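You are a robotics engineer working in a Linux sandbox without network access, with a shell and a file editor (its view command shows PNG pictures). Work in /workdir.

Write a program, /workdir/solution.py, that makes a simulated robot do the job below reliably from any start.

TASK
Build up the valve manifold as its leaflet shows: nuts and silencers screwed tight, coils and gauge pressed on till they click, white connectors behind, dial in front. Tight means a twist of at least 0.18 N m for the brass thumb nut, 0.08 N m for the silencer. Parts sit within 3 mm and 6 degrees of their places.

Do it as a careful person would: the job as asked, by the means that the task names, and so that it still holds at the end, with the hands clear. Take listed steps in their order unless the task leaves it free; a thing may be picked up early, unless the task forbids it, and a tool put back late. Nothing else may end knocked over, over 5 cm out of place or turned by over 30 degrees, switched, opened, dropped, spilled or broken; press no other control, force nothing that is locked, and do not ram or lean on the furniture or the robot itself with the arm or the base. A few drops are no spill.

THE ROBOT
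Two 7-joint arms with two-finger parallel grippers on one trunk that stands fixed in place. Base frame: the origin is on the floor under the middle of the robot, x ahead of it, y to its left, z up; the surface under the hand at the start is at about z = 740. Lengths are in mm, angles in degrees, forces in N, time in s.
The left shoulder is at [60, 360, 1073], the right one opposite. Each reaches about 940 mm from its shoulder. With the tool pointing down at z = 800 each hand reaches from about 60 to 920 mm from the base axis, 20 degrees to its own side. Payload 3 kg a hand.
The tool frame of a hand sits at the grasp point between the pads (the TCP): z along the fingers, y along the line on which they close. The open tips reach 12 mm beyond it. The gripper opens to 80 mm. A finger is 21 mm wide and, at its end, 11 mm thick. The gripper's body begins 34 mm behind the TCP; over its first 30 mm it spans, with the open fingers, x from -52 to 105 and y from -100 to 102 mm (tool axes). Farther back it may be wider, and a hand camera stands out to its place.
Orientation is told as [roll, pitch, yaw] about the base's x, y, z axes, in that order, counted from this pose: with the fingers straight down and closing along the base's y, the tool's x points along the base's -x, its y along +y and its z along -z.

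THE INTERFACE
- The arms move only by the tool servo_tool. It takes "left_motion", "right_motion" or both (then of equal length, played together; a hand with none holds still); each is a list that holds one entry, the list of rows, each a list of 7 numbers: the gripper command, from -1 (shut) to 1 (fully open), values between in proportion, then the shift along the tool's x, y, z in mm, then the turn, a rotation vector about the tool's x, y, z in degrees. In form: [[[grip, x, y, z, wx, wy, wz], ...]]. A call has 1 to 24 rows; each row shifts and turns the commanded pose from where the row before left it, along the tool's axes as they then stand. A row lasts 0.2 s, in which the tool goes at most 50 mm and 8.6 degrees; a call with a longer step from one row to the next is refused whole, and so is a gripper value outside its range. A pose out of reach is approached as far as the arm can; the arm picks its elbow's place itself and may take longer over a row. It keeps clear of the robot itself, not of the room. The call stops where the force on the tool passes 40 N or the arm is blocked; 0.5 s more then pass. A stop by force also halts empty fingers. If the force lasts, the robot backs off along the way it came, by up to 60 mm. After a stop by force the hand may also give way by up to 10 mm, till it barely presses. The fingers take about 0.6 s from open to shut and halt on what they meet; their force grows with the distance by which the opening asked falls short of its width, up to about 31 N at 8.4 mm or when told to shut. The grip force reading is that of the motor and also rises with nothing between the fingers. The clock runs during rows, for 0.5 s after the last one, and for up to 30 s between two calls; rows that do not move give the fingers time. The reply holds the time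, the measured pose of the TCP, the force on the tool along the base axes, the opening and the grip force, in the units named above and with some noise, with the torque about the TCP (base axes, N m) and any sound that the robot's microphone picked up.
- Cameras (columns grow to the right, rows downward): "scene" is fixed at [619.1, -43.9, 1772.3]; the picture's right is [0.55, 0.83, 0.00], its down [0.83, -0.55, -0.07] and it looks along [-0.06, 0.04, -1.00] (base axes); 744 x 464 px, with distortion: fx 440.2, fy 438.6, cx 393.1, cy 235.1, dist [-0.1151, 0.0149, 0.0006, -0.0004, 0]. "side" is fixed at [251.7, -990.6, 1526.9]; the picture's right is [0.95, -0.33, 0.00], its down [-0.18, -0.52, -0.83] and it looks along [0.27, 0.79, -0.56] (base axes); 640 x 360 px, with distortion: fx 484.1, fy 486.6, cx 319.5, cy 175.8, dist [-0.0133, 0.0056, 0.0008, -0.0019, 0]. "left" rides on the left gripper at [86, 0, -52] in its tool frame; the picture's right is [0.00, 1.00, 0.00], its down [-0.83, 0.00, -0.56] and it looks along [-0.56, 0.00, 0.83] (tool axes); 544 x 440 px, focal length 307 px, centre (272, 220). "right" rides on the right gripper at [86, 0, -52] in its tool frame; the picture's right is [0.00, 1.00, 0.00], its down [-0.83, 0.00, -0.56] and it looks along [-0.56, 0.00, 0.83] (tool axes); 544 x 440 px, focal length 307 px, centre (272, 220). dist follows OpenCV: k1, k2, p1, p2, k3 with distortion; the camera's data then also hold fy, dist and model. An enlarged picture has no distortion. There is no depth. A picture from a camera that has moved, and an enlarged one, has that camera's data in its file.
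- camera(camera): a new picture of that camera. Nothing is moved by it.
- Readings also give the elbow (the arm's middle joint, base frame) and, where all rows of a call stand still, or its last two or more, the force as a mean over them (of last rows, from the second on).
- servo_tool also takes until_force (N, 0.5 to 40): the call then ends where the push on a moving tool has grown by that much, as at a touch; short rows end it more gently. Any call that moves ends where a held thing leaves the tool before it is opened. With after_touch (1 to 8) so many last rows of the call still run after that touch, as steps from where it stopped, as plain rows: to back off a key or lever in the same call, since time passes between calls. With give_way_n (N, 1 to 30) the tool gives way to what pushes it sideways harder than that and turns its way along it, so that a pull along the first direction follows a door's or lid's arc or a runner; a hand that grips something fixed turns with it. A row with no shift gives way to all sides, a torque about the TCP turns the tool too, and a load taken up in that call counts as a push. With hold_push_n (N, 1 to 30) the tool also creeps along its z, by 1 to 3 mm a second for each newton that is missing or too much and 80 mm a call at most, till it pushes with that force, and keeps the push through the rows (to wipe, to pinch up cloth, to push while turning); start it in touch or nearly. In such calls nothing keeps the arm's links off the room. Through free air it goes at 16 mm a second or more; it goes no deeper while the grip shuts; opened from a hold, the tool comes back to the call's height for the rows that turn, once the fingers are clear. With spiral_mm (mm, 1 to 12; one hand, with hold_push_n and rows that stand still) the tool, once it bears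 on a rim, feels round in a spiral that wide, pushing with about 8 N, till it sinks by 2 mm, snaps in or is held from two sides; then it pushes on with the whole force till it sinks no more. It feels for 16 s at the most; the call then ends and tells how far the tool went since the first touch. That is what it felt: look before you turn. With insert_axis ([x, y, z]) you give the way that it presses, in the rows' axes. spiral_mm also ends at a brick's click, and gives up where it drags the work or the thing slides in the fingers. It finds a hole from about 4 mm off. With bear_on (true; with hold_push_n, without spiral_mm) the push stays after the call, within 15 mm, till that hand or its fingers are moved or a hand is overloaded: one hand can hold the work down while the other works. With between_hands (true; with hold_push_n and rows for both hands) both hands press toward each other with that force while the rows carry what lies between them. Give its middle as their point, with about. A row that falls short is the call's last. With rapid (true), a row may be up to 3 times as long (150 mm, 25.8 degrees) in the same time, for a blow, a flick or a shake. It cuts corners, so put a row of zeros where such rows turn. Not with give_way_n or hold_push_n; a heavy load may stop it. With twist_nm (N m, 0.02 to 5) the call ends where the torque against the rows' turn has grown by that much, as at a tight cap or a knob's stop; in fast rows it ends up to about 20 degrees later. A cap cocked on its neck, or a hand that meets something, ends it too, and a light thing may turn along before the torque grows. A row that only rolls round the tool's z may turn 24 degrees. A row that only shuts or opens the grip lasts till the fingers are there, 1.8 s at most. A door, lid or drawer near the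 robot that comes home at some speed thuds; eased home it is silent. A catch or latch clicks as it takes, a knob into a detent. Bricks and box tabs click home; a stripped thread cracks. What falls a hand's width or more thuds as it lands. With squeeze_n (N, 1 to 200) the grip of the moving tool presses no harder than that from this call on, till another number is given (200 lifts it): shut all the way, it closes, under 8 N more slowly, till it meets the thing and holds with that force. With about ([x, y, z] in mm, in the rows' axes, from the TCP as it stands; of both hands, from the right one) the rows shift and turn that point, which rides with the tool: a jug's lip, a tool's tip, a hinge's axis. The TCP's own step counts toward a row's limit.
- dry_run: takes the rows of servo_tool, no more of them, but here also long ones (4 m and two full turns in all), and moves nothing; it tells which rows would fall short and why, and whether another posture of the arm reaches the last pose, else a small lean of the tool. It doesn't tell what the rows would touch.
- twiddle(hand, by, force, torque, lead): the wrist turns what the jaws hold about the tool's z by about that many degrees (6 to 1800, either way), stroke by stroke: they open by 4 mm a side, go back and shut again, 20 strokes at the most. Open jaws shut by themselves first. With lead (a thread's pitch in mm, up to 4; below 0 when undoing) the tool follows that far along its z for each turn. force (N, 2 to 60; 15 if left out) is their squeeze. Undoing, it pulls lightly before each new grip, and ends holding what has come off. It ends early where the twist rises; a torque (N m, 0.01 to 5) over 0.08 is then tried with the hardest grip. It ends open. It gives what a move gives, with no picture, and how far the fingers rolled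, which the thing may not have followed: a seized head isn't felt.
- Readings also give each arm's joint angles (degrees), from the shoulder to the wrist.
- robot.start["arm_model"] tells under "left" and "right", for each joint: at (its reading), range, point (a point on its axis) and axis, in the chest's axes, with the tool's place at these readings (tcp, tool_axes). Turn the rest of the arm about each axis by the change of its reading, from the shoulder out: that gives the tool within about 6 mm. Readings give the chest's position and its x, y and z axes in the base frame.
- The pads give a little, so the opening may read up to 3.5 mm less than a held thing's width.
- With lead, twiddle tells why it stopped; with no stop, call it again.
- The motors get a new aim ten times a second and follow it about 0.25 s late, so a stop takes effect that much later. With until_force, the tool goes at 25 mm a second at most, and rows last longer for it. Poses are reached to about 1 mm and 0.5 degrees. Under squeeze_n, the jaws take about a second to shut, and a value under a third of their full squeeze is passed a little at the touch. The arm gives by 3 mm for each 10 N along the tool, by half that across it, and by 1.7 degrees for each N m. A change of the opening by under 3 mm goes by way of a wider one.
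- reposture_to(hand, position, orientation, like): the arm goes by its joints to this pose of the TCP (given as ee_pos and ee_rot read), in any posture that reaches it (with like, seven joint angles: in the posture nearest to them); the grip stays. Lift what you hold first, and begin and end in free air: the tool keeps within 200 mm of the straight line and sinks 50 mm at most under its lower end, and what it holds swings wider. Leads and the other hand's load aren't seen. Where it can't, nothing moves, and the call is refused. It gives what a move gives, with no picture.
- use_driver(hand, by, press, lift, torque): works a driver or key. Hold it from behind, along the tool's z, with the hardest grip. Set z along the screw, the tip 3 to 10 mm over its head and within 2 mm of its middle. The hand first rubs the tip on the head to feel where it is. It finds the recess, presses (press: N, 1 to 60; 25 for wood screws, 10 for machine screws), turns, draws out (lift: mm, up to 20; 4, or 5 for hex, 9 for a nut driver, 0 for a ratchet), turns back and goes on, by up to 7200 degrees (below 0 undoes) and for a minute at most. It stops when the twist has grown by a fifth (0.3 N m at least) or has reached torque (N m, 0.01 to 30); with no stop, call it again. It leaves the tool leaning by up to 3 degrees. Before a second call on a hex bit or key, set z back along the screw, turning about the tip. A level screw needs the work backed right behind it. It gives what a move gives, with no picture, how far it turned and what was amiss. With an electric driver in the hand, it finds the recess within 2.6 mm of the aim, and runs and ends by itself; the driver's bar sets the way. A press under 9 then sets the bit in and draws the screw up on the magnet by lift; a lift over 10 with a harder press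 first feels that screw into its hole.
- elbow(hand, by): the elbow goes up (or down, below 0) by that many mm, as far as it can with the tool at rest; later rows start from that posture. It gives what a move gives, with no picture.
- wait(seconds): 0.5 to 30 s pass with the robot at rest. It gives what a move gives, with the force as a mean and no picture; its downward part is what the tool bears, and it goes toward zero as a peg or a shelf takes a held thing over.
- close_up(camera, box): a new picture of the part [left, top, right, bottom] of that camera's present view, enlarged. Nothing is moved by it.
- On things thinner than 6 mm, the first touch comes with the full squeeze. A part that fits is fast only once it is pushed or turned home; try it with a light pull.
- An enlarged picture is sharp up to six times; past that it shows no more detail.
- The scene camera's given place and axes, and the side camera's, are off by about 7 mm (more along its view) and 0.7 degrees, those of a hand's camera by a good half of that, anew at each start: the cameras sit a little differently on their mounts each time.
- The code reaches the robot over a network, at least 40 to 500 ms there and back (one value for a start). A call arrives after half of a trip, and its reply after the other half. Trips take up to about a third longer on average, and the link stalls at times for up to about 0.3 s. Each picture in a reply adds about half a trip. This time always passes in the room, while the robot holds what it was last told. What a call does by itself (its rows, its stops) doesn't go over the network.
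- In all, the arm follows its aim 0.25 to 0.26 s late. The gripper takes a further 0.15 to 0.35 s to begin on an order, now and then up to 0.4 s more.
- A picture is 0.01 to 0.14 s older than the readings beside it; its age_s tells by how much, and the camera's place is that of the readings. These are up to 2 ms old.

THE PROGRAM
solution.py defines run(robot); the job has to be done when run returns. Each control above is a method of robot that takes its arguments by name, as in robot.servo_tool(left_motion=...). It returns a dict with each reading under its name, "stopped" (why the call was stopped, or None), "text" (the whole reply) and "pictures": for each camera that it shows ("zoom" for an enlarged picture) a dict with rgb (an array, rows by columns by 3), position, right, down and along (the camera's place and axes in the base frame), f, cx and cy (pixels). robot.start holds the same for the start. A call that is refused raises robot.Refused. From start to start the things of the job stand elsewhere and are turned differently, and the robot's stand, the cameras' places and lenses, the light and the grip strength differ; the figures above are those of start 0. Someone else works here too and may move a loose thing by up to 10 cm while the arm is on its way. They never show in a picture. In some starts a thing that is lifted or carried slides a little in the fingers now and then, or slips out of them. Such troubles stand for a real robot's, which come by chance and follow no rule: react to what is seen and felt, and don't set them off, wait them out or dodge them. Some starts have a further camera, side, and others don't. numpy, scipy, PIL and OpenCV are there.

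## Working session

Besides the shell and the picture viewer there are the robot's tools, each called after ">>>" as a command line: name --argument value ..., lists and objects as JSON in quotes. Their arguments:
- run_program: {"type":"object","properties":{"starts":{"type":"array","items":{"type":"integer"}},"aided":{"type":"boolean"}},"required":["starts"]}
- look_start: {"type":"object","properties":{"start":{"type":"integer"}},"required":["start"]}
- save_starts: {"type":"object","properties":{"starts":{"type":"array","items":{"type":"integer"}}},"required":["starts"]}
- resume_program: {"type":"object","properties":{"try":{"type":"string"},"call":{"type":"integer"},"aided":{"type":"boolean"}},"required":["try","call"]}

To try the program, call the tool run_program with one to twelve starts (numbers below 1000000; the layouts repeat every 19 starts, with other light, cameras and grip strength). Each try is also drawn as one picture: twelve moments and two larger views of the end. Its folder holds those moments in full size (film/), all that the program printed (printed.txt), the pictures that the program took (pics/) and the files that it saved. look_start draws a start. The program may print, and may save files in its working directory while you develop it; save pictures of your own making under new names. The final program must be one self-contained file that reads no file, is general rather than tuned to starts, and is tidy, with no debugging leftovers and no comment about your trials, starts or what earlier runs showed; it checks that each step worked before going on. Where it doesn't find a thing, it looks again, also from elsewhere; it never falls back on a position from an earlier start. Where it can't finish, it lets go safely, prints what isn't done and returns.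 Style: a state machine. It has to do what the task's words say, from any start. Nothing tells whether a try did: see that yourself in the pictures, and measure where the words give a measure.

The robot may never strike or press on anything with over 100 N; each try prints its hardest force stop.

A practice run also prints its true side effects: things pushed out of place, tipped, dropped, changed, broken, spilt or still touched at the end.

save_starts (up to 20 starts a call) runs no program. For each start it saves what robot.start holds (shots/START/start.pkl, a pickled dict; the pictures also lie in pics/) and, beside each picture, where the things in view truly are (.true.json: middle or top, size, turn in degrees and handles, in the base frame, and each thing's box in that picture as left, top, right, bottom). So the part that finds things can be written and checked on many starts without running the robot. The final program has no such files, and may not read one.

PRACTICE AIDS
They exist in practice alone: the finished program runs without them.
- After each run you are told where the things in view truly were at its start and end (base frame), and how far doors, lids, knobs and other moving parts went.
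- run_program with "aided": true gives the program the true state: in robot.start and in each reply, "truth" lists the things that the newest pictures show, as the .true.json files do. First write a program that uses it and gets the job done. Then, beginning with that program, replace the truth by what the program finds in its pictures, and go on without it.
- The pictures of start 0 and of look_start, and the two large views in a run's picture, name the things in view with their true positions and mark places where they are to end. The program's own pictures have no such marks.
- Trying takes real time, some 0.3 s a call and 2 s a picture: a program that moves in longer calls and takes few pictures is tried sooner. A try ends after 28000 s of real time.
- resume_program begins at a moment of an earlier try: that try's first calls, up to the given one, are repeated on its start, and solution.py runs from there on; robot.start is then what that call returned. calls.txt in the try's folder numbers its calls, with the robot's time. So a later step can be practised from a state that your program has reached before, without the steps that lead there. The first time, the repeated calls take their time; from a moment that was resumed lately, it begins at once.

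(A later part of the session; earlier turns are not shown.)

View /tmp/m_scene_0.png

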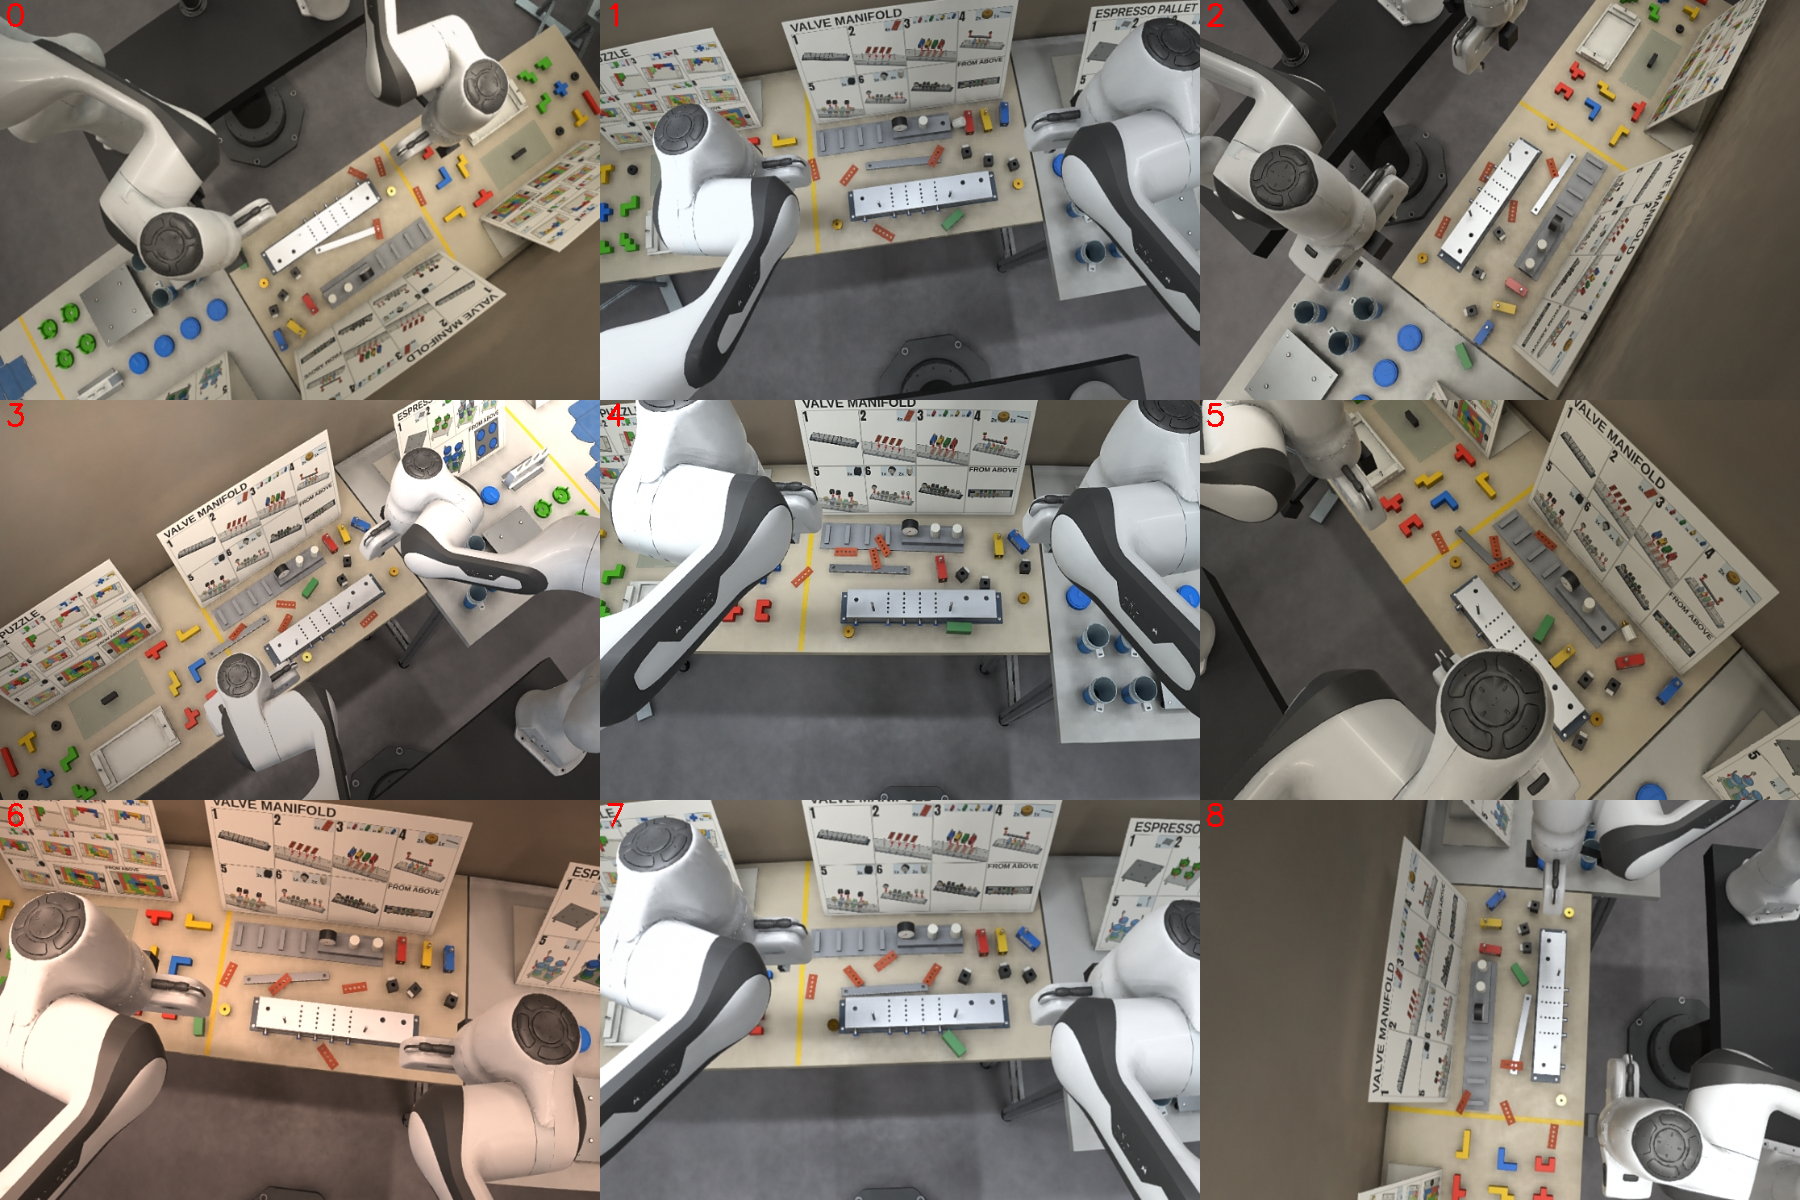

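View /tmp/m_right_0.png

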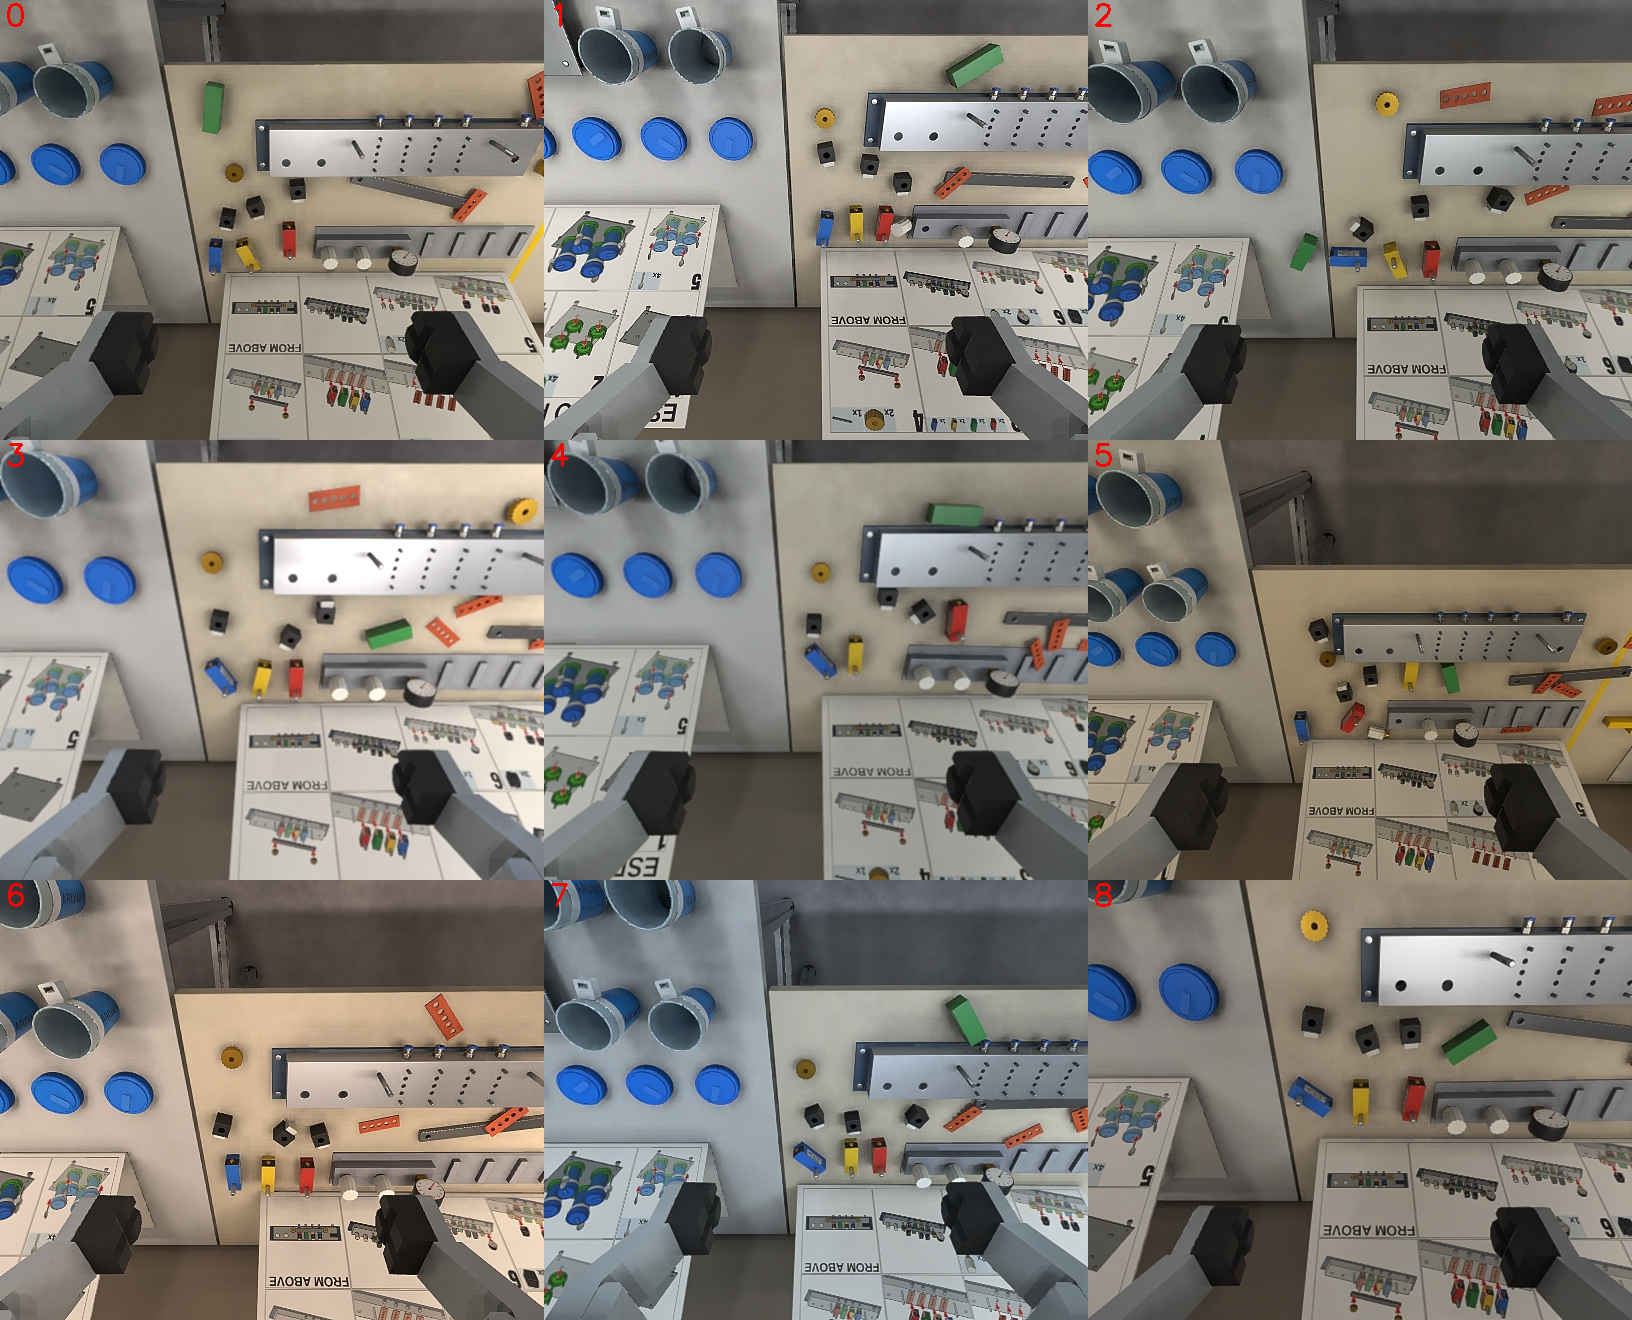

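```bash
cd /workdir; cat > truth.py <<'E'
import json,glob
def truth(i):
    out={}
    for f in sorted(glob.glob(f'shots/{i}/pics/*.true.json')):
        for t in json.load(open(f))['things']:
            out[(t['name'],tuple(t['centre']) if 'centre' in t else 0)]=t
    return sorted(out.values(),key=lambda t:t['name'])
if __name__=='__main__':
    for i in range(19):
        print('---',i)
        for t in truth(i):
            ex={k:v for k,v in t.items() if k not in('name','centre','size','yaw','tilt','foot_top_z','box')}
            print(t['name'][:14],[int(v) for v in t['centre']],int(t['yaw']),t['tilt'] or '', ex or '',end=' | ')
        print()
E
python3 truth.py
```

```text
--- 0
blanking block [557, -259, 752] -101   | blue valve [799, -282, 761] -97   | brass thumb nu [640, 200, 747] -79   | brass thumb nu [647, -240, 747] 33   | clamp bar [680, 23, 744] 75   | red valve [765, -159, 761] -88   | silencer [780, -45, 773] 0   | silencer [780, -97, 773] 0   | solenoid coil [675, -149, 752] -84   | solenoid coil [706, -211, 752] -71   | solenoid coil [726, -256, 752] -103   | valve gasket [546, 146, 744] -58 6  | valve gasket [698, 265, 741] 84   | valve gasket [566, 214, 741] 75   | valve gasket [704, 112, 749] 69   | yellow valve [797, -227, 761] -69   | 
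--- 1
blanking block [541, -85, 752] -147   | blue valve [786, -262, 761] -99   | brass thumb nu [570, 200, 747] 63   | brass thumb nu [605, -264, 747] -15   | clamp bar [699, 17, 744] -92   | red valve [775, -165, 761] -92   | silencer [780, -45, 773] 0   | silencer [776, -134, 758] 67 44  | solenoid coil [703, -146, 752] -85   | solenoid coil [674, -199, 752] -96   | solenoid coil [656, -260, 752] -77   | valve gasket [536, 88, 741] -37   | valve gasket [715, 249, 741] 101   | valve gasket [687, 160, 741] 45   | valve gasket [703, -68, 749] -128   | yellow valve [775, -210, 761] -86   | 
--- 2
blanking block [766, -351, 752] 62   | blue valve [775, -282, 761] -2   | brass thumb nu [627, 242, 747] 83   | brass thumb nu [549, -233, 747] -6   | clamp bar [719, 113, 744] 89   | red valve [781, -156, 761] -89   | silencer [780, -45, 773] 0   | silencer [780, -97, 773] 0   | solenoid coil [677, -77, 752] -106   | solenoid coil [688, -182, 752] -84   | solenoid coil [721, -263, 752] 141   | valve gasket [669, -9, 741] -153   | valve gasket [553, 36, 741] 8   | valve gasket [693, 144, 746] 50 10  | valve gasket [543, -144, 741] 10   | yellow valve [783, -210, 761] 111   | 
--- 3
blanking block [707, -32, 752] 20   | blue valve [782, -268, 761] -61   | brass thumb nu [554, 82, 747] -23   | brass thumb nu [611, -264, 747] 28   | clamp bar [709, 209, 744] 89   | red valve [785, -156, 761] -90   | silencer [780, -45, 773] 0   | silencer [780, -97, 773] 0   | solenoid coil [671, -122, 752] 89   | solenoid coil [714, -169, 752] -120   | solenoid coil [691, -263, 752] -104   | valve gasket [721, 205, 748] 20 21  | valve gasket [711, 49, 741] -38   | valve gasket [543, -124, 741] 7   | valve gasket [666, 80, 744] -151 8  | yellow valve [785, -208, 761] -103   | 
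--- 4
blanking block [561, -104, 752] 177   | blue valve [769, -259, 761] -52   | brass thumb nu [552, 146, 747] 76   | brass thumb nu [630, -260, 747] -10   | clamp bar [702, 105, 744] -92   | red valve [699, -67, 761] -82   | silencer [781, -53, 773] -2   | silencer [780, -105, 773] -2   | solenoid coil [687, -120, 752] -140   | solenoid coil [665, -170, 752] -92   | solenoid coil [708, -270, 752] -93   | valve gasket [727, 92, 748] 104 5  | valve gasket [746, 164, 743] 179 13  | valve gasket [685, 267, 741] -134   | valve gasket [759, 74, 750] -60 29  | yellow valve [758, -207, 761] -89   | 
--- 5
blanking block [683, -118, 752] 109   | blue valve [802, -375, 761] -87   | brass thumb nu [627, 116, 747] 28   | brass thumb nu [651, -318, 748] 79 3  | clamp bar [689, 84, 744] 96   | red valve [779, -281, 761] 60   | silencer [780, -145, 773] 0   | silencer [820, -232, 751] 163 90  | solenoid coil [686, -249, 752] -82   | solenoid coil [714, -294, 752] 106   | solenoid coil [600, -326, 752] -69   | valve gasket [702, 48, 749] 83 16  | valve gasket [630, 180, 741] -10   | valve gasket [818, 33, 744] -171 13  | valve gasket [719, 91, 745] -29 10  | yellow valve [675, -185, 761] -91   | 
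--- 6
blanking block [626, 229, 752] -83   | blue valve [828, -318, 761] -89   | brass thumb nu [660, 177, 747] 27   | brass thumb nu [632, -305, 747] -172   | clamp bar [746, 49, 744] 99   | red valve [835, -206, 761] -90   | silencer [830, -95, 773] 0   | silencer [830, -147, 773] 0   | solenoid coil [756, -190, 752] -70   | solenoid coil [747, -239, 752] 48   | solenoid coil [737, -328, 752] -108   | valve gasket [729, 62, 748] -134 15  | valve gasket [740, 184, 741] 71   | valve gasket [589, -62, 741] 132   | valve gasket [742, -107, 741] -166   | yellow valve [831, -265, 761] -92   | 
--- 7
blanking block [542, -181, 752] -52   | blue valve [770, -370, 761] -46   | brass thumb nu [591, 78, 748] -54 3  | brass thumb nu [609, -373, 747] -18   | clamp bar [666, -34, 744] -89   | red valve [764, -260, 761] -85   | silencer [780, -145, 773] 0   | silencer [780, -197, 773] 0   | solenoid coil [688, -216, 752] -119   | solenoid coil [698, -305, 752] -80   | solenoid coil [687, -361, 752] -65   | valve gasket [731, -37, 744] 36 6  | valve gasket [696, -142, 746] -124 9  | valve gasket [698, 36, 746] -52 9  | valve gasket [679, 132, 741] -97   | yellow valve [765, -305, 761] -88   | 
--- 8
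blanking block [691, -83, 752] 38   | blue valve [768, -274, 761] 140   | brass thumb nu [570, 205, 747] 13   | brass thumb nu [571, -252, 747] -31   | clamp bar [678, 58, 744] -97   | red valve [771, -141, 761] -96   | silencer [784, -39, 773] 1   | silencer [785, -91, 773] 1   | solenoid coil [681, -152, 752] -84   | solenoid coil [690, -199, 752] -68   | solenoid coil [667, -263, 752] -101   | valve gasket [808, 227, 751] -29 28  | valve gasket [698, 243, 741] 28   | valve gasket [584, 288, 741] 175   | valve gasket [696, 133, 749] -92   | yellow valve [775, -209, 761] -90   | 
--- 9
blanking block [673, 148, 752] 10   | blue valve [788, -379, 761] -94   | brass thumb nu [719, 85, 747] -13   | brass thumb nu [642, -329, 747] 135   | clamp bar [693, -52, 744] -97   | red valve [795, -218, 761] -101   | silencer [793, -115, 773] 0   | silencer [793, -167, 773] 0   | solenoid coil [693, -219, 752] -103   | solenoid coil [697, -298, 752] -101   | solenoid coil [780, -266, 752] -68   | valve gasket [582, 134, 741] -89   | valve gasket [714, 21, 749] -53 16  | valve gasket [549, -123, 741] -34   | valve gasket [725, -145, 741] 15   | yellow valve [763, -318, 761] -105   | 
--- 10
blanking block [565, 287, 752] 156   | blue valve [793, -220, 761] -90   | brass thumb nu [617, 269, 747] -2   | brass thumb nu [646, -219, 747] 18   | clamp bar [677, 238, 744] 93   | red valve [795, -106, 761] -91   | silencer [788, 8, 773] 3   | silencer [791, -44, 773] 3   | solenoid coil [684, -95, 752] -69   | solenoid coil [695, -143, 752] -82   | solenoid coil [708, -197, 752] 135   | valve gasket [682, 236, 749] 91   | valve gasket [684, 301, 749] -39 17  | valve gasket [790, 204, 750] 59 12  | valve gasket [714, 69, 741] -17   | yellow valve [766, -146, 761] -89   | 
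--- 11
blanking block [754, 7, 752] 22   | blue valve [840, -203, 761] -79   | brass thumb nu [696, 231, 747] 18   | brass thumb nu [618, -188, 747] 13   | clamp bar [746, 160, 744] -90   | red valve [733, -53, 761] -98   | silencer [843, 30, 773] 1   | silencer [844, -22, 773] 1   | solenoid coil [771, -97, 752] -88   | solenoid coil [846, -97, 752] -73   | solenoid coil [718, -117, 752] -104   | valve gasket [607, 339, 741] 154   | valve gasket [740, 176, 749] 84   | valve gasket [760, 151, 748] 103 13  | valve gasket [680, 316, 741] 136   | yellow valve [817, -141, 761] -91   | 
--- 12
blanking block [556, -143, 752] 1   | blue valve [754, -364, 761] -66   | brass thumb nu [625, 155, 747] -23   | brass thumb nu [577, -331, 747] 110   | clamp bar [679, 75, 744] -83   | red valve [759, -257, 761] -86   | silencer [763, -145, 773] 0   | silencer [763, -197, 773] 0   | solenoid coil [671, -228, 752] -97   | solenoid coil [670, -274, 752] -65   | solenoid coil [673, -337, 752] 131   | valve gasket [741, 67, 753] -156   | valve gasket [657, 107, 747] 109 12  | valve gasket [542, -54, 741] 38   | valve gasket [799, 10, 745] -7 14  | yellow valve [795, -303, 761] -110   | 
--- 13
blanking block [852, -358, 752] 62   | blue valve [769, -309, 761] -95   | brass thumb nu [584, 202, 747] -150   | brass thumb nu [585, -299, 747] -101   | clamp bar [546, 18, 744] 90   | red valve [798, -222, 761] -92   | silencer [791, -92, 773] 1   | silencer [791, -144, 773] 1   | solenoid coil [676, -109, 752] -118   | solenoid coil [645, -306, 752] -82   | solenoid coil [668, -259, 752] -83   | valve gasket [559, 136, 741] -68   | valve gasket [686, 102, 741] -115   | valve gasket [799, 27, 753] 63   | valve gasket [720, -16, 741] 23   | yellow valve [767, -266, 761] -82   | 
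--- 14
blanking block [707, 211, 752] -17   | blue valve [823, -320, 761] -99   | brass thumb nu [744, 110, 747] -19   | brass thumb nu [649, -266, 748] -169 4  | clamp bar [595, 161, 746] 96   | red valve [839, -193, 761] -88   | silencer [830, -95, 773] 0   | silencer [830, -147, 773] 0   | solenoid coil [745, -153, 752] -4   | solenoid coil [725, -236, 752] -58   | solenoid coil [753, -283, 752] -92   | valve gasket [849, 61, 752] 123 17  | valve gasket [708, 93, 741] -1   | valve gasket [653, 217, 741] -170   | valve gasket [606, 156, 741] -92   | yellow valve [813, -260, 761] -84   | 
--- 15
blanking block [591, -52, 752] 40   | blue valve [842, -364, 761] -97   | brass thumb nu [611, 146, 747] -7   | brass thumb nu [621, -367, 747] 130   | clamp bar [747, -7, 744] -84   | red valve [731, -143, 761] -96   | silencer [829, -143, 773] 1   | silencer [830, -195, 773] 1   | solenoid coil [744, -231, 752] 140   | solenoid coil [688, -334, 752] -72   | solenoid coil [688, -388, 752] -87   | valve gasket [797, 106, 749] 5 39  | valve gasket [613, 79, 741] 89   | valve gasket [772, 159, 741] 48   | valve gasket [677, 178, 741] -26   | yellow valve [826, -312, 761] -105   | 
--- 16
blanking block [670, -7, 752] -148   | blue valve [798, -267, 761] 34   | brass thumb nu [618, 230, 747] 29   | brass thumb nu [623, -255, 747] -142   | clamp bar [544, -15, 744] 94   | red valve [789, -161, 761] -86   | silencer [780, -45, 773] 0   | silencer [780, -97, 773] 0   | solenoid coil [677, -162, 752] -95   | solenoid coil [677, -202, 752] -94   | solenoid coil [725, -221, 752] -81   | valve gasket [697, 243, 741] 87   | valve gasket [559, 97, 748] -16 3  | valve gasket [578, 280, 741] 88   | valve gasket [703, -80, 741] 100   | yellow valve [797, -205, 761] -82   | 
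--- 17
blanking block [558, 139, 752] 90   | blue valve [765, -380, 761] -93   | brass thumb nu [614, 90, 747] 13   | brass thumb nu [574, -330, 747] 112   | clamp bar [683, 70, 746] -75   | red valve [777, -223, 761] -104   | silencer [788, -117, 773] 1   | silencer [789, -169, 773] 1   | solenoid coil [687, -174, 752] -73   | solenoid coil [663, -286, 752] 9   | solenoid coil [667, -351, 752] -164   | valve gasket [680, -49, 741] 97   | valve gasket [688, 93, 741] -21   | valve gasket [629, 152, 741] -136   | valve gasket [769, 150, 753] 119   | yellow valve [789, -333, 761] -75   | 
--- 18
blanking block [554, 129, 752] 176   | blue valve [795, -245, 761] -93   | brass thumb nu [639, 217, 747] 4   | brass thumb nu [630, -240, 747] 2   | clamp bar [696, 128, 744] -89   | red valve [785, -143, 761] -100   | silencer [787, -32, 773] -1   | silencer [786, -84, 773] -1   | solenoid coil [662, -115, 752] 23   | solenoid coil [711, -89, 752] -99   | solenoid coil [689, -173, 752] -114   | valve gasket [743, 272, 741] -52   | valve gasket [812, 100, 753] -177   | valve gasket [708, 132, 748] 75 14  | valve gasket [602, 281, 741] 161   | yellow valve [761, -191, 761] -91   | 
```

View /tmp/m_scene_9.png

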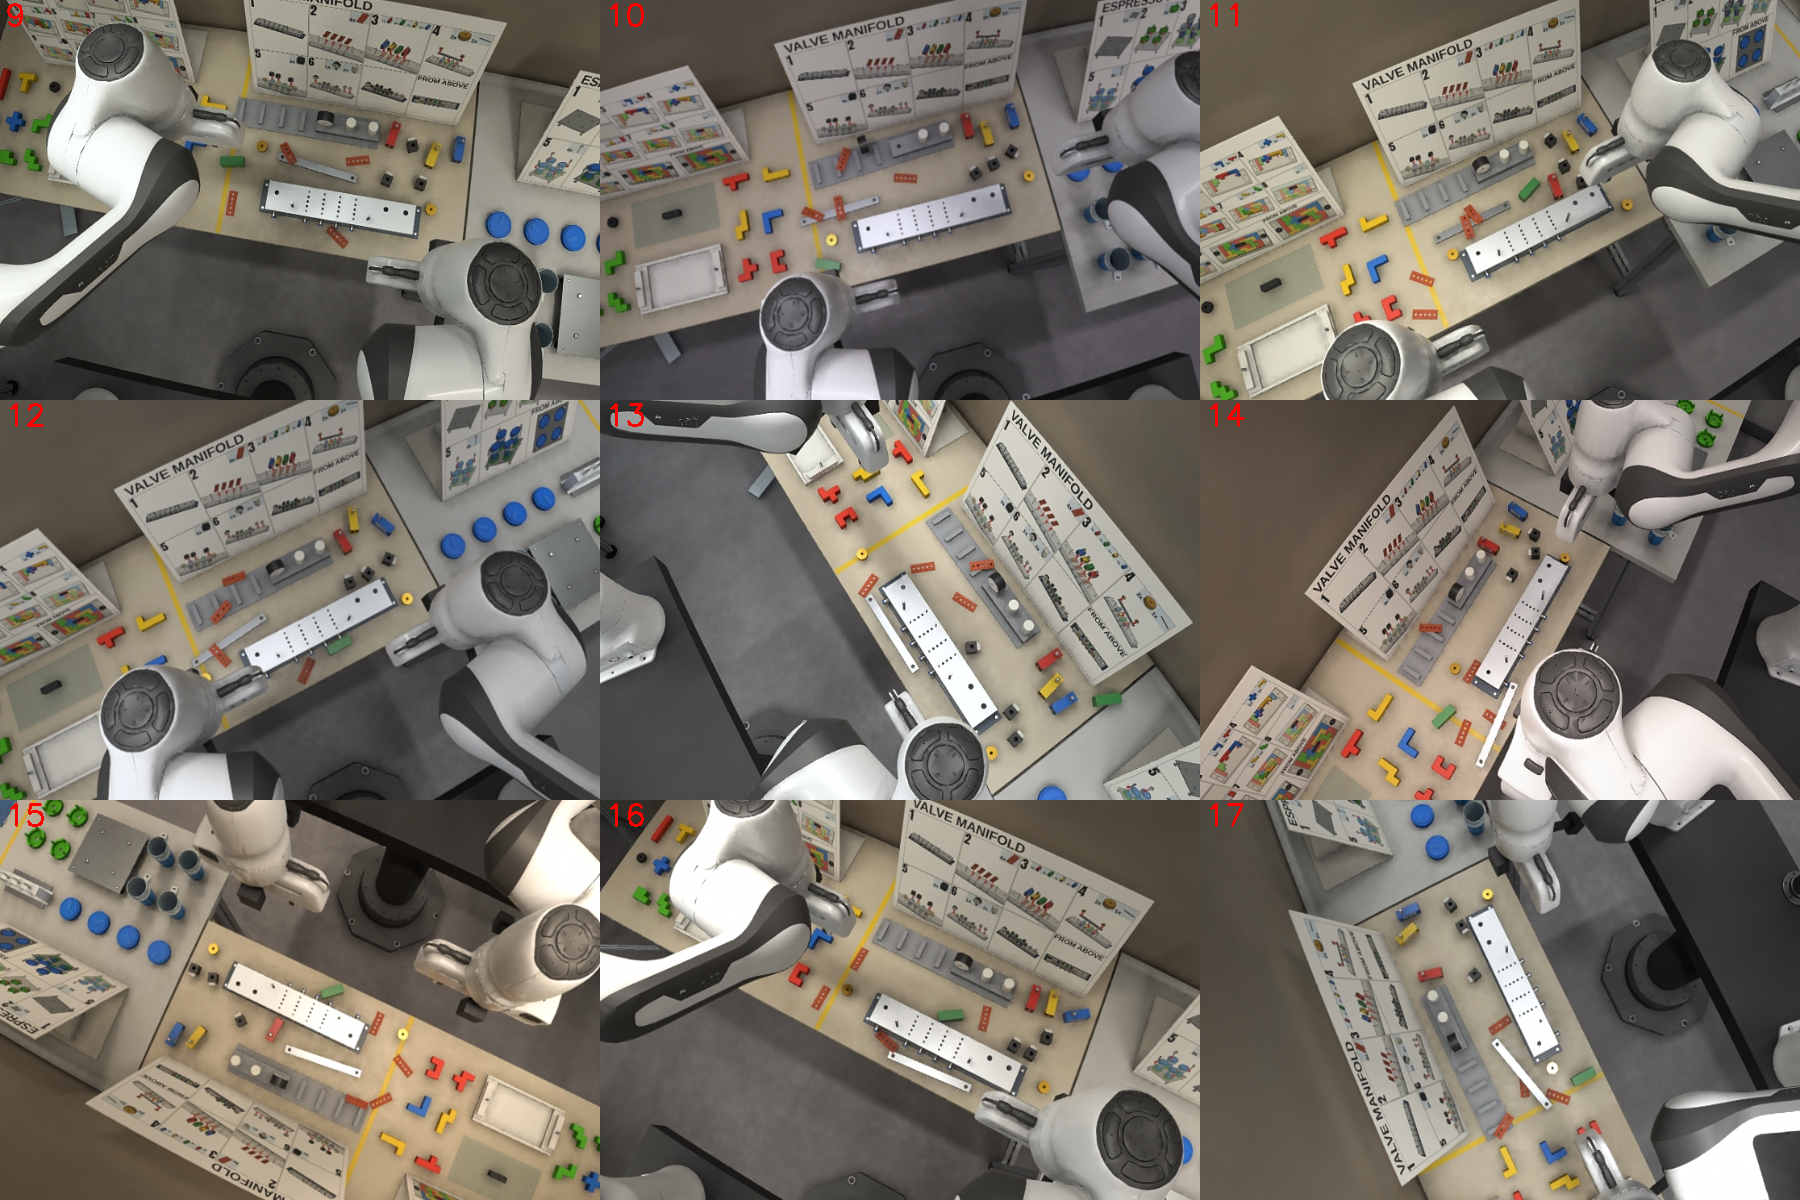

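```bash
mkdir -p /workdir/dev && cd /workdir/dev && cat > base0.py <<'E'
import math, time, pickle
import numpy as np, cv2
from scipy.spatial.transform import Rotation as Rot
R0=np.diag([-1.,1.,-1.])
def rpy(r,p,y): return Rot.from_euler('xyz',[r,p,y],degrees=True).as_matrix()@R0
class Arm:
    def __init__(s,robot,side):
        s.r=robot; s.side=side; s.g=1.0; s.upd(robot.start)
    def upd(s,rep):
        s.rep=rep
        s.p=np.array(rep[s.side+'_ee_pos'],float); s.R=rpy(*rep[s.side+'_ee_rot'])
        s.w=rep[s.side+'_gripper_width']; s.f=np.array(rep[s.side+'_ft_force'])
    def rows(s,p,R,g=None,step=45,ang=8,n=None,p0=None,R0_=None):
        g=s.g if g is None else g
        p0=s.p if p0 is None else p0; Ra=s.R if R0_ is None else R0_
        d=np.array(p,float)-p0; rv=Rot.from_matrix(Ra.T@R).as_rotvec()
        n=n or max(1,math.ceil(max(np.linalg.norm(d)/step,np.degrees(np.linalg.norm(rv))/ang)))
        out=[]
        for i in range(n):
            Ri=Ra@Rot.from_rotvec(rv*i/n).as_matrix()
            out.append([g,*(Ri.T@d/n),*np.degrees(rv/n)])
        return [[float(v) for v in r] for r in out]
    def send(s,rows,**kw):
        for i in range(0,len(rows),24):
            rep=s.r.servo_tool(**{s.side+'_motion':[rows[i:i+24]]},**kw); s.upd(rep)
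            if rep['stopped']: print('STOP',rep['stopped']); break
        s.g=rows[-1][0]
        return rep
    def go(s,p,R=None,g=None,step=45,**kw):
        return s.send(s.rows(p,s.R if R is None else R,g,step),**kw)
    def grip(s,w,**kw):
        return s.send([[w/40-1,0,0,0,0,0,0]],**kw)
    def look(s,target,dist,R,**kw):
        along=R@np.array([-.563,0,.8264]); cam=np.array(target,float)-along*dist
        return s.go(cam-R@np.array([86,0,-52.]),R,**kw)
def proj(pic,P):
    d=np.asarray(P,float)-pic['position']; z=d@pic['along']
    return np.stack([pic['cx']+pic['f']*(d@pic['right'])/z,pic['cy']+pic.get('fy',pic['f'])*(d@pic['down'])/z],-1)
def zoom(robot,cam,pic,P,k):
    u,v=proj(pic,P); h,w=pic['rgb'].shape[:2]
    bw,bh=w/k,h/k
    l=min(max(u-bw/2,0),w-bw); t=min(max(v-bh/2,0),h-bh)
    return robot.close_up(camera=cam,box=[int(l),int(t),int(l+bw),int(t+bh)])['pictures']['zoom']
E
cat > e1.py <<'E'
def run(robot):
    R=Arm(robot,'right'); L=Arm(robot,'left')
    t=time.time()
    rep=R.look([870,0,860],380,rpy(0,-25,0))
    print(rep['text']); print(rep.keys(), list(rep['pictures']), time.time()-t)
    pic=robot.camera(camera='right')['pictures']['right']
    for y in (150,50,-50,-150):
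        for P in ([880,y,910],[840,y,800]):
            z=zoom(robot,'right',pic,P,4)
    print({k:(v.shape if k=='rgb' else v) for k,v in z.items()})
    rep=R.look([740,-200,760],260,rpy(0,0,0))
    pic=robot.camera(camera='right')['pictures']['right']
    for P in ([765,-159,761],[797,-240,761],[700,-211,752],[647,-240,747],[780,-70,773],[780,10,773]):
        zoom(robot,'right',pic,P,4)
    rep=R.look([620,0,770],240,rpy(0,10,0))
    pic=robot.camera(camera='right')['pictures']['right']
    for P in ([620,0,770],[620,-110,770],[620,110,770],[704,112,749]):
        zoom(robot,'right',pic,P,3)
    print(time.time()-t)
E
cat base0.py e1.py > ../solution.py
```

```text
(no output)
```

>>> run_program --starts '[0]' --aided true

```text
start 0: the program ran to its end; ended at 7 s after 24 calls; force stops 0; side effects: none; picture: runs/002_start0/film.png
truly, at the start (base frame, mm): valve gasket middle [546.0, 146.0, 744.0], turned -58.0 degrees; valve gasket middle [698.0, 265.0, 741.0], turned 84.0 degrees; valve gasket middle [566.0, 214.0, 741.0], turned 75.0 degrees; valve gasket middle [704.0, 112.0, 749.0], turned 69.0 degrees; blue valve middle [799.0, -282.0, 761.0], turned -97.0 degrees; yellow valve middle [797.0, -227.0, 761.0], turned -69.0 degrees; red valve middle [765.0, -159.0, 761.0], turned -88.0 degrees; blanking block middle [557.0, -259.0, 752.0], turned -101.0 degrees; clamp bar middle [680.0, 23.0, 744.0], turned 75.0 degrees; solenoid coil middle [675.0, -149.0, 752.0], turned -84.0 degrees; solenoid coil middle [706.0, -211.0, 752.0], turned -71.0 degrees; solenoid coil middle [726.0, -256.0, 752.0], turned -103.0 degrees; brass thumb nut middle [640.0, 200.0, 747.0], turned -79.0 degrees; silencer middle [780.0, -45.0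, 773.0], turned 0.0 degrees; brass thumb nut middle [647.0, -240.0, 747.0], turned 33.0 degrees; silencer middle [780.0, -97.0, 773.0], turned 0.0 degrees
truly, at the end (base frame, mm): valve gasket middle [546.0, 146.0, 744.0], turned -58.0 degrees; valve gasket middle [698.0, 265.0, 741.0], turned 84.0 degrees; valve gasket middle [566.0, 214.0, 741.0], turned 75.0 degrees; valve gasket middle [704.0, 112.0, 749.0], turned 69.0 degrees; blue valve middle [799.0, -282.0, 761.0], turned -97.0 degrees; yellow valve middle [797.0, -227.0, 761.0], turned -69.0 degrees; red valve middle [765.0, -159.0, 761.0], turned -88.0 degrees; blanking block middle [557.0, -259.0, 752.0], turned -101.0 degrees; clamp bar middle [680.0, 23.0, 744.0], turned 75.0 degrees; solenoid coil middle [675.0, -149.0, 752.0], turned -84.0 degrees; solenoid coil middle [706.0, -211.0, 752.0], turned -71.0 degrees; solenoid coil middle [726.0, -256.0, 752.0], turned -103.0 degrees; brass thumb nut middle [640.0, 200.0, 747.0], turned -79.0 degrees; silencer middle [780.0, -45.0, 773.0], turned 0.0 degrees; brass thumb nut middle [647.0, -240.0, 747.0], turned 33.0 degrees; silencer middle [780.0, -97.0, 773.0], turned 0.0 degrees
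t: 1.6
left_ee_pos: [583.8, 262.9, 1024.6]
left_ee_rot: [0.0, 0.0, 0.0]
left_ft_force: [0.1, 0.7, 0.6]
left_wrist_torque: [0.01, -0.06, 0.03]
left_gripper_width: 80.1
left_gripper_force: 0.0
left_joint angles: [6.9, 0.4, 3.6, 125.2, 0.0, 54.3, 10.5]
left_elbow: [142.9, 345.3, 1387.8]
right_ee_pos: [641.9, 0.7, 1043.6]
right_ee_rot: [-0.1, -25.1, 0.0]
right_ft_force: [-0.4, -0.1, 0.5]
right_wrist_torque: [-0.03, 0.03, 0.03]
right_gripper_width: 80.1
right_gripper_force: 0.0
right_joint angles: [24.3, 16.5, 9.9, 107.5, -27.2, 38.0, 52.3]
right_elbow: [205.5, -276.3, 1353.6]
right joints allow a turn about the tool's z of: [70.0, -270.0]
chest position: [-0.3, -0.1, 1072.8]
chest axes: [[1.0, 0.0001, 0.0003], [-0.0001, 1.0, 0.0002], [-0.0003, -0.0002, 1.0]]
dict_keys(['stopped', 'text', 't', 'left_ee_pos', 'left_ee_rot', 'left_ft_force', 'left_wrist_torque', 'left_gripper_width', 'left_gripper_force', 'left_joint angles', 'left_elbow', 'right_ee_pos', 'right_ee_rot', 'right_ft_force', 'right_wrist_torque', 'right_gripper_width', 'right_gripper_force', 'right_joint angles', 'right_elbow', "right joints allow a turn about the tool's z of", 'chest position', 'chest axes', 'truth', 'pictures']) [] 0.9440402984619141
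{'position': array([ 542.2,    1.2, 1053.6]), 'right': array([-0.003 ,  1.    ,  0.0019]), 'down': array([ 5.086e-01, -2.000e-04,  8.610e-01]), 'along': array([ 0.861 ,  0.0035, -0.5086]), 'f': 1227.4, 'cx': 760.0, 'cy': 436.0, 'age_s': 0.023, 'rgb': (440, 544, 3)}
30.007011890411377
```

```bash
cd /workdir; ls runs/002_start0 runs/002_start0/pics runs/002_start0/film; cat runs/002_start0/calls.txt | cut -c1-200 | head -30; cat > dev/mont.py <<'E'
import sys,cv2,numpy as np
out,cols=sys.argv[1],int(sys.argv[2]); fs=sys.argv[3:]
sc=1
if fs[0].startswith('s='): sc=float(fs[0][2:]); fs=fs[1:]
ims=[]
for f in fs:
    rot=f.endswith('@'); im=cv2.imread(f.rstrip('@'))
    if rot: im=im[::-1,::-1].copy()
    im=cv2.resize(im,None,fx=sc,fy=sc,interpolation=cv2.INTER_AREA if sc<1 else cv2.INTER_CUBIC)
    cv2.putText(im,f.split('/')[-1][:-4][:22],(3,14),0,.5,(0,0,255),1); ims.append(im)
h=max(i.shape[0] for i in ims); w=max(i.shape[1] for i in ims)
rows=(len(ims)+cols-1)//cols
g=np.zeros((rows*h,cols*w,3),np.uint8)
for k,im in enumerate(ims): g[k//cols*h:k//cols*h+im.shape[0],k%cols*w:k%cols*w+im.shape[1]]=im
cv2.imwrite(out,g)
E
```

```text
runs/002_start0:
calls.txt
film
film.png
pics
printed.txt
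solution.py

runs/002_start0/film:
00_0s.png
01_0s.png
02_0s.png
03_5s.png
04_5s.png
05_5s.png
06_5s.png
07_5s.png
08_5s.png
09_7s.png
10_7s.png
11_7s.png

runs/002_start0/pics:
000_left.json
000_left.png
000_right.json
000_right.png
000_scene.json
000_scene.png
000_side.json
000_side.png
002_right.json
002_right.png
003_zoom.json
003_zoom.png
004_zoom.json
004_zoom.png
005_zoom.json
005_zoom.png
006_zoom.json
006_zoom.png
007_zoom.json
007_zoom.png
008_zoom.json
008_zoom.png
009_zoom.json
009_zoom.png
010_zoom.json
010_zoom.png
012_right.json
012_right.png
013_zoom.json
013_zoom.png
014_zoom.json
014_zoom.png
015_zoom.json
015_zoom.png
016_zoom.json
016_zoom.png
017_zoom.json
017_zoom.png
018_zoom.json
018_zoom.png
021_right.json
021_right.png
022_zoom.json
022_zoom.png
023_zoom.json
023_zoom.png
024_zoom.json
024_zoom.png
025_zoom.json
025_zoom.png
1 1.6 s servo_tool
2 1.7 s camera
3 1.8 s close_up
4 1.9 s close_up
5 2.0 s close_up
6 2.1 s close_up
7 2.2 s close_up
8 2.3 s close_up
9 2.4 s close_up
10 2.5 s close_up
11 4.3 s servo_tool
12 4.4 s camera
13 4.5 s close_up
14 4.6 s close_up
15 4.7 s close_up
16 4.8 s close_up
17 4.9 s close_up
18 5.0 s close_up
19 6.6 s servo_tool
20 6.7 s camera
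21 6.8 s close_up
22 6.9 s close_up
23 7.0 s close_up
24 7.1 s close_up
```

```bash
cd /workdir/runs/002_start0/pics; python3 ../../../dev/mont.py /tmp/a.png 4 s=0.9 003_zoom.png@ 005_zoom.png@ 007_zoom.png@ 009_zoom.png@ 004_zoom.png@ 006_zoom.png@ 008_zoom.png@ 010_zoom.png@;  python3 ../../../dev/mont.py /tmp/b.png 4 s=0.9 012_right.png@ 01[3-8]_zoom.png 021_right.png@ 02[2-5]_zoom.png
```

```text
(no output)
```

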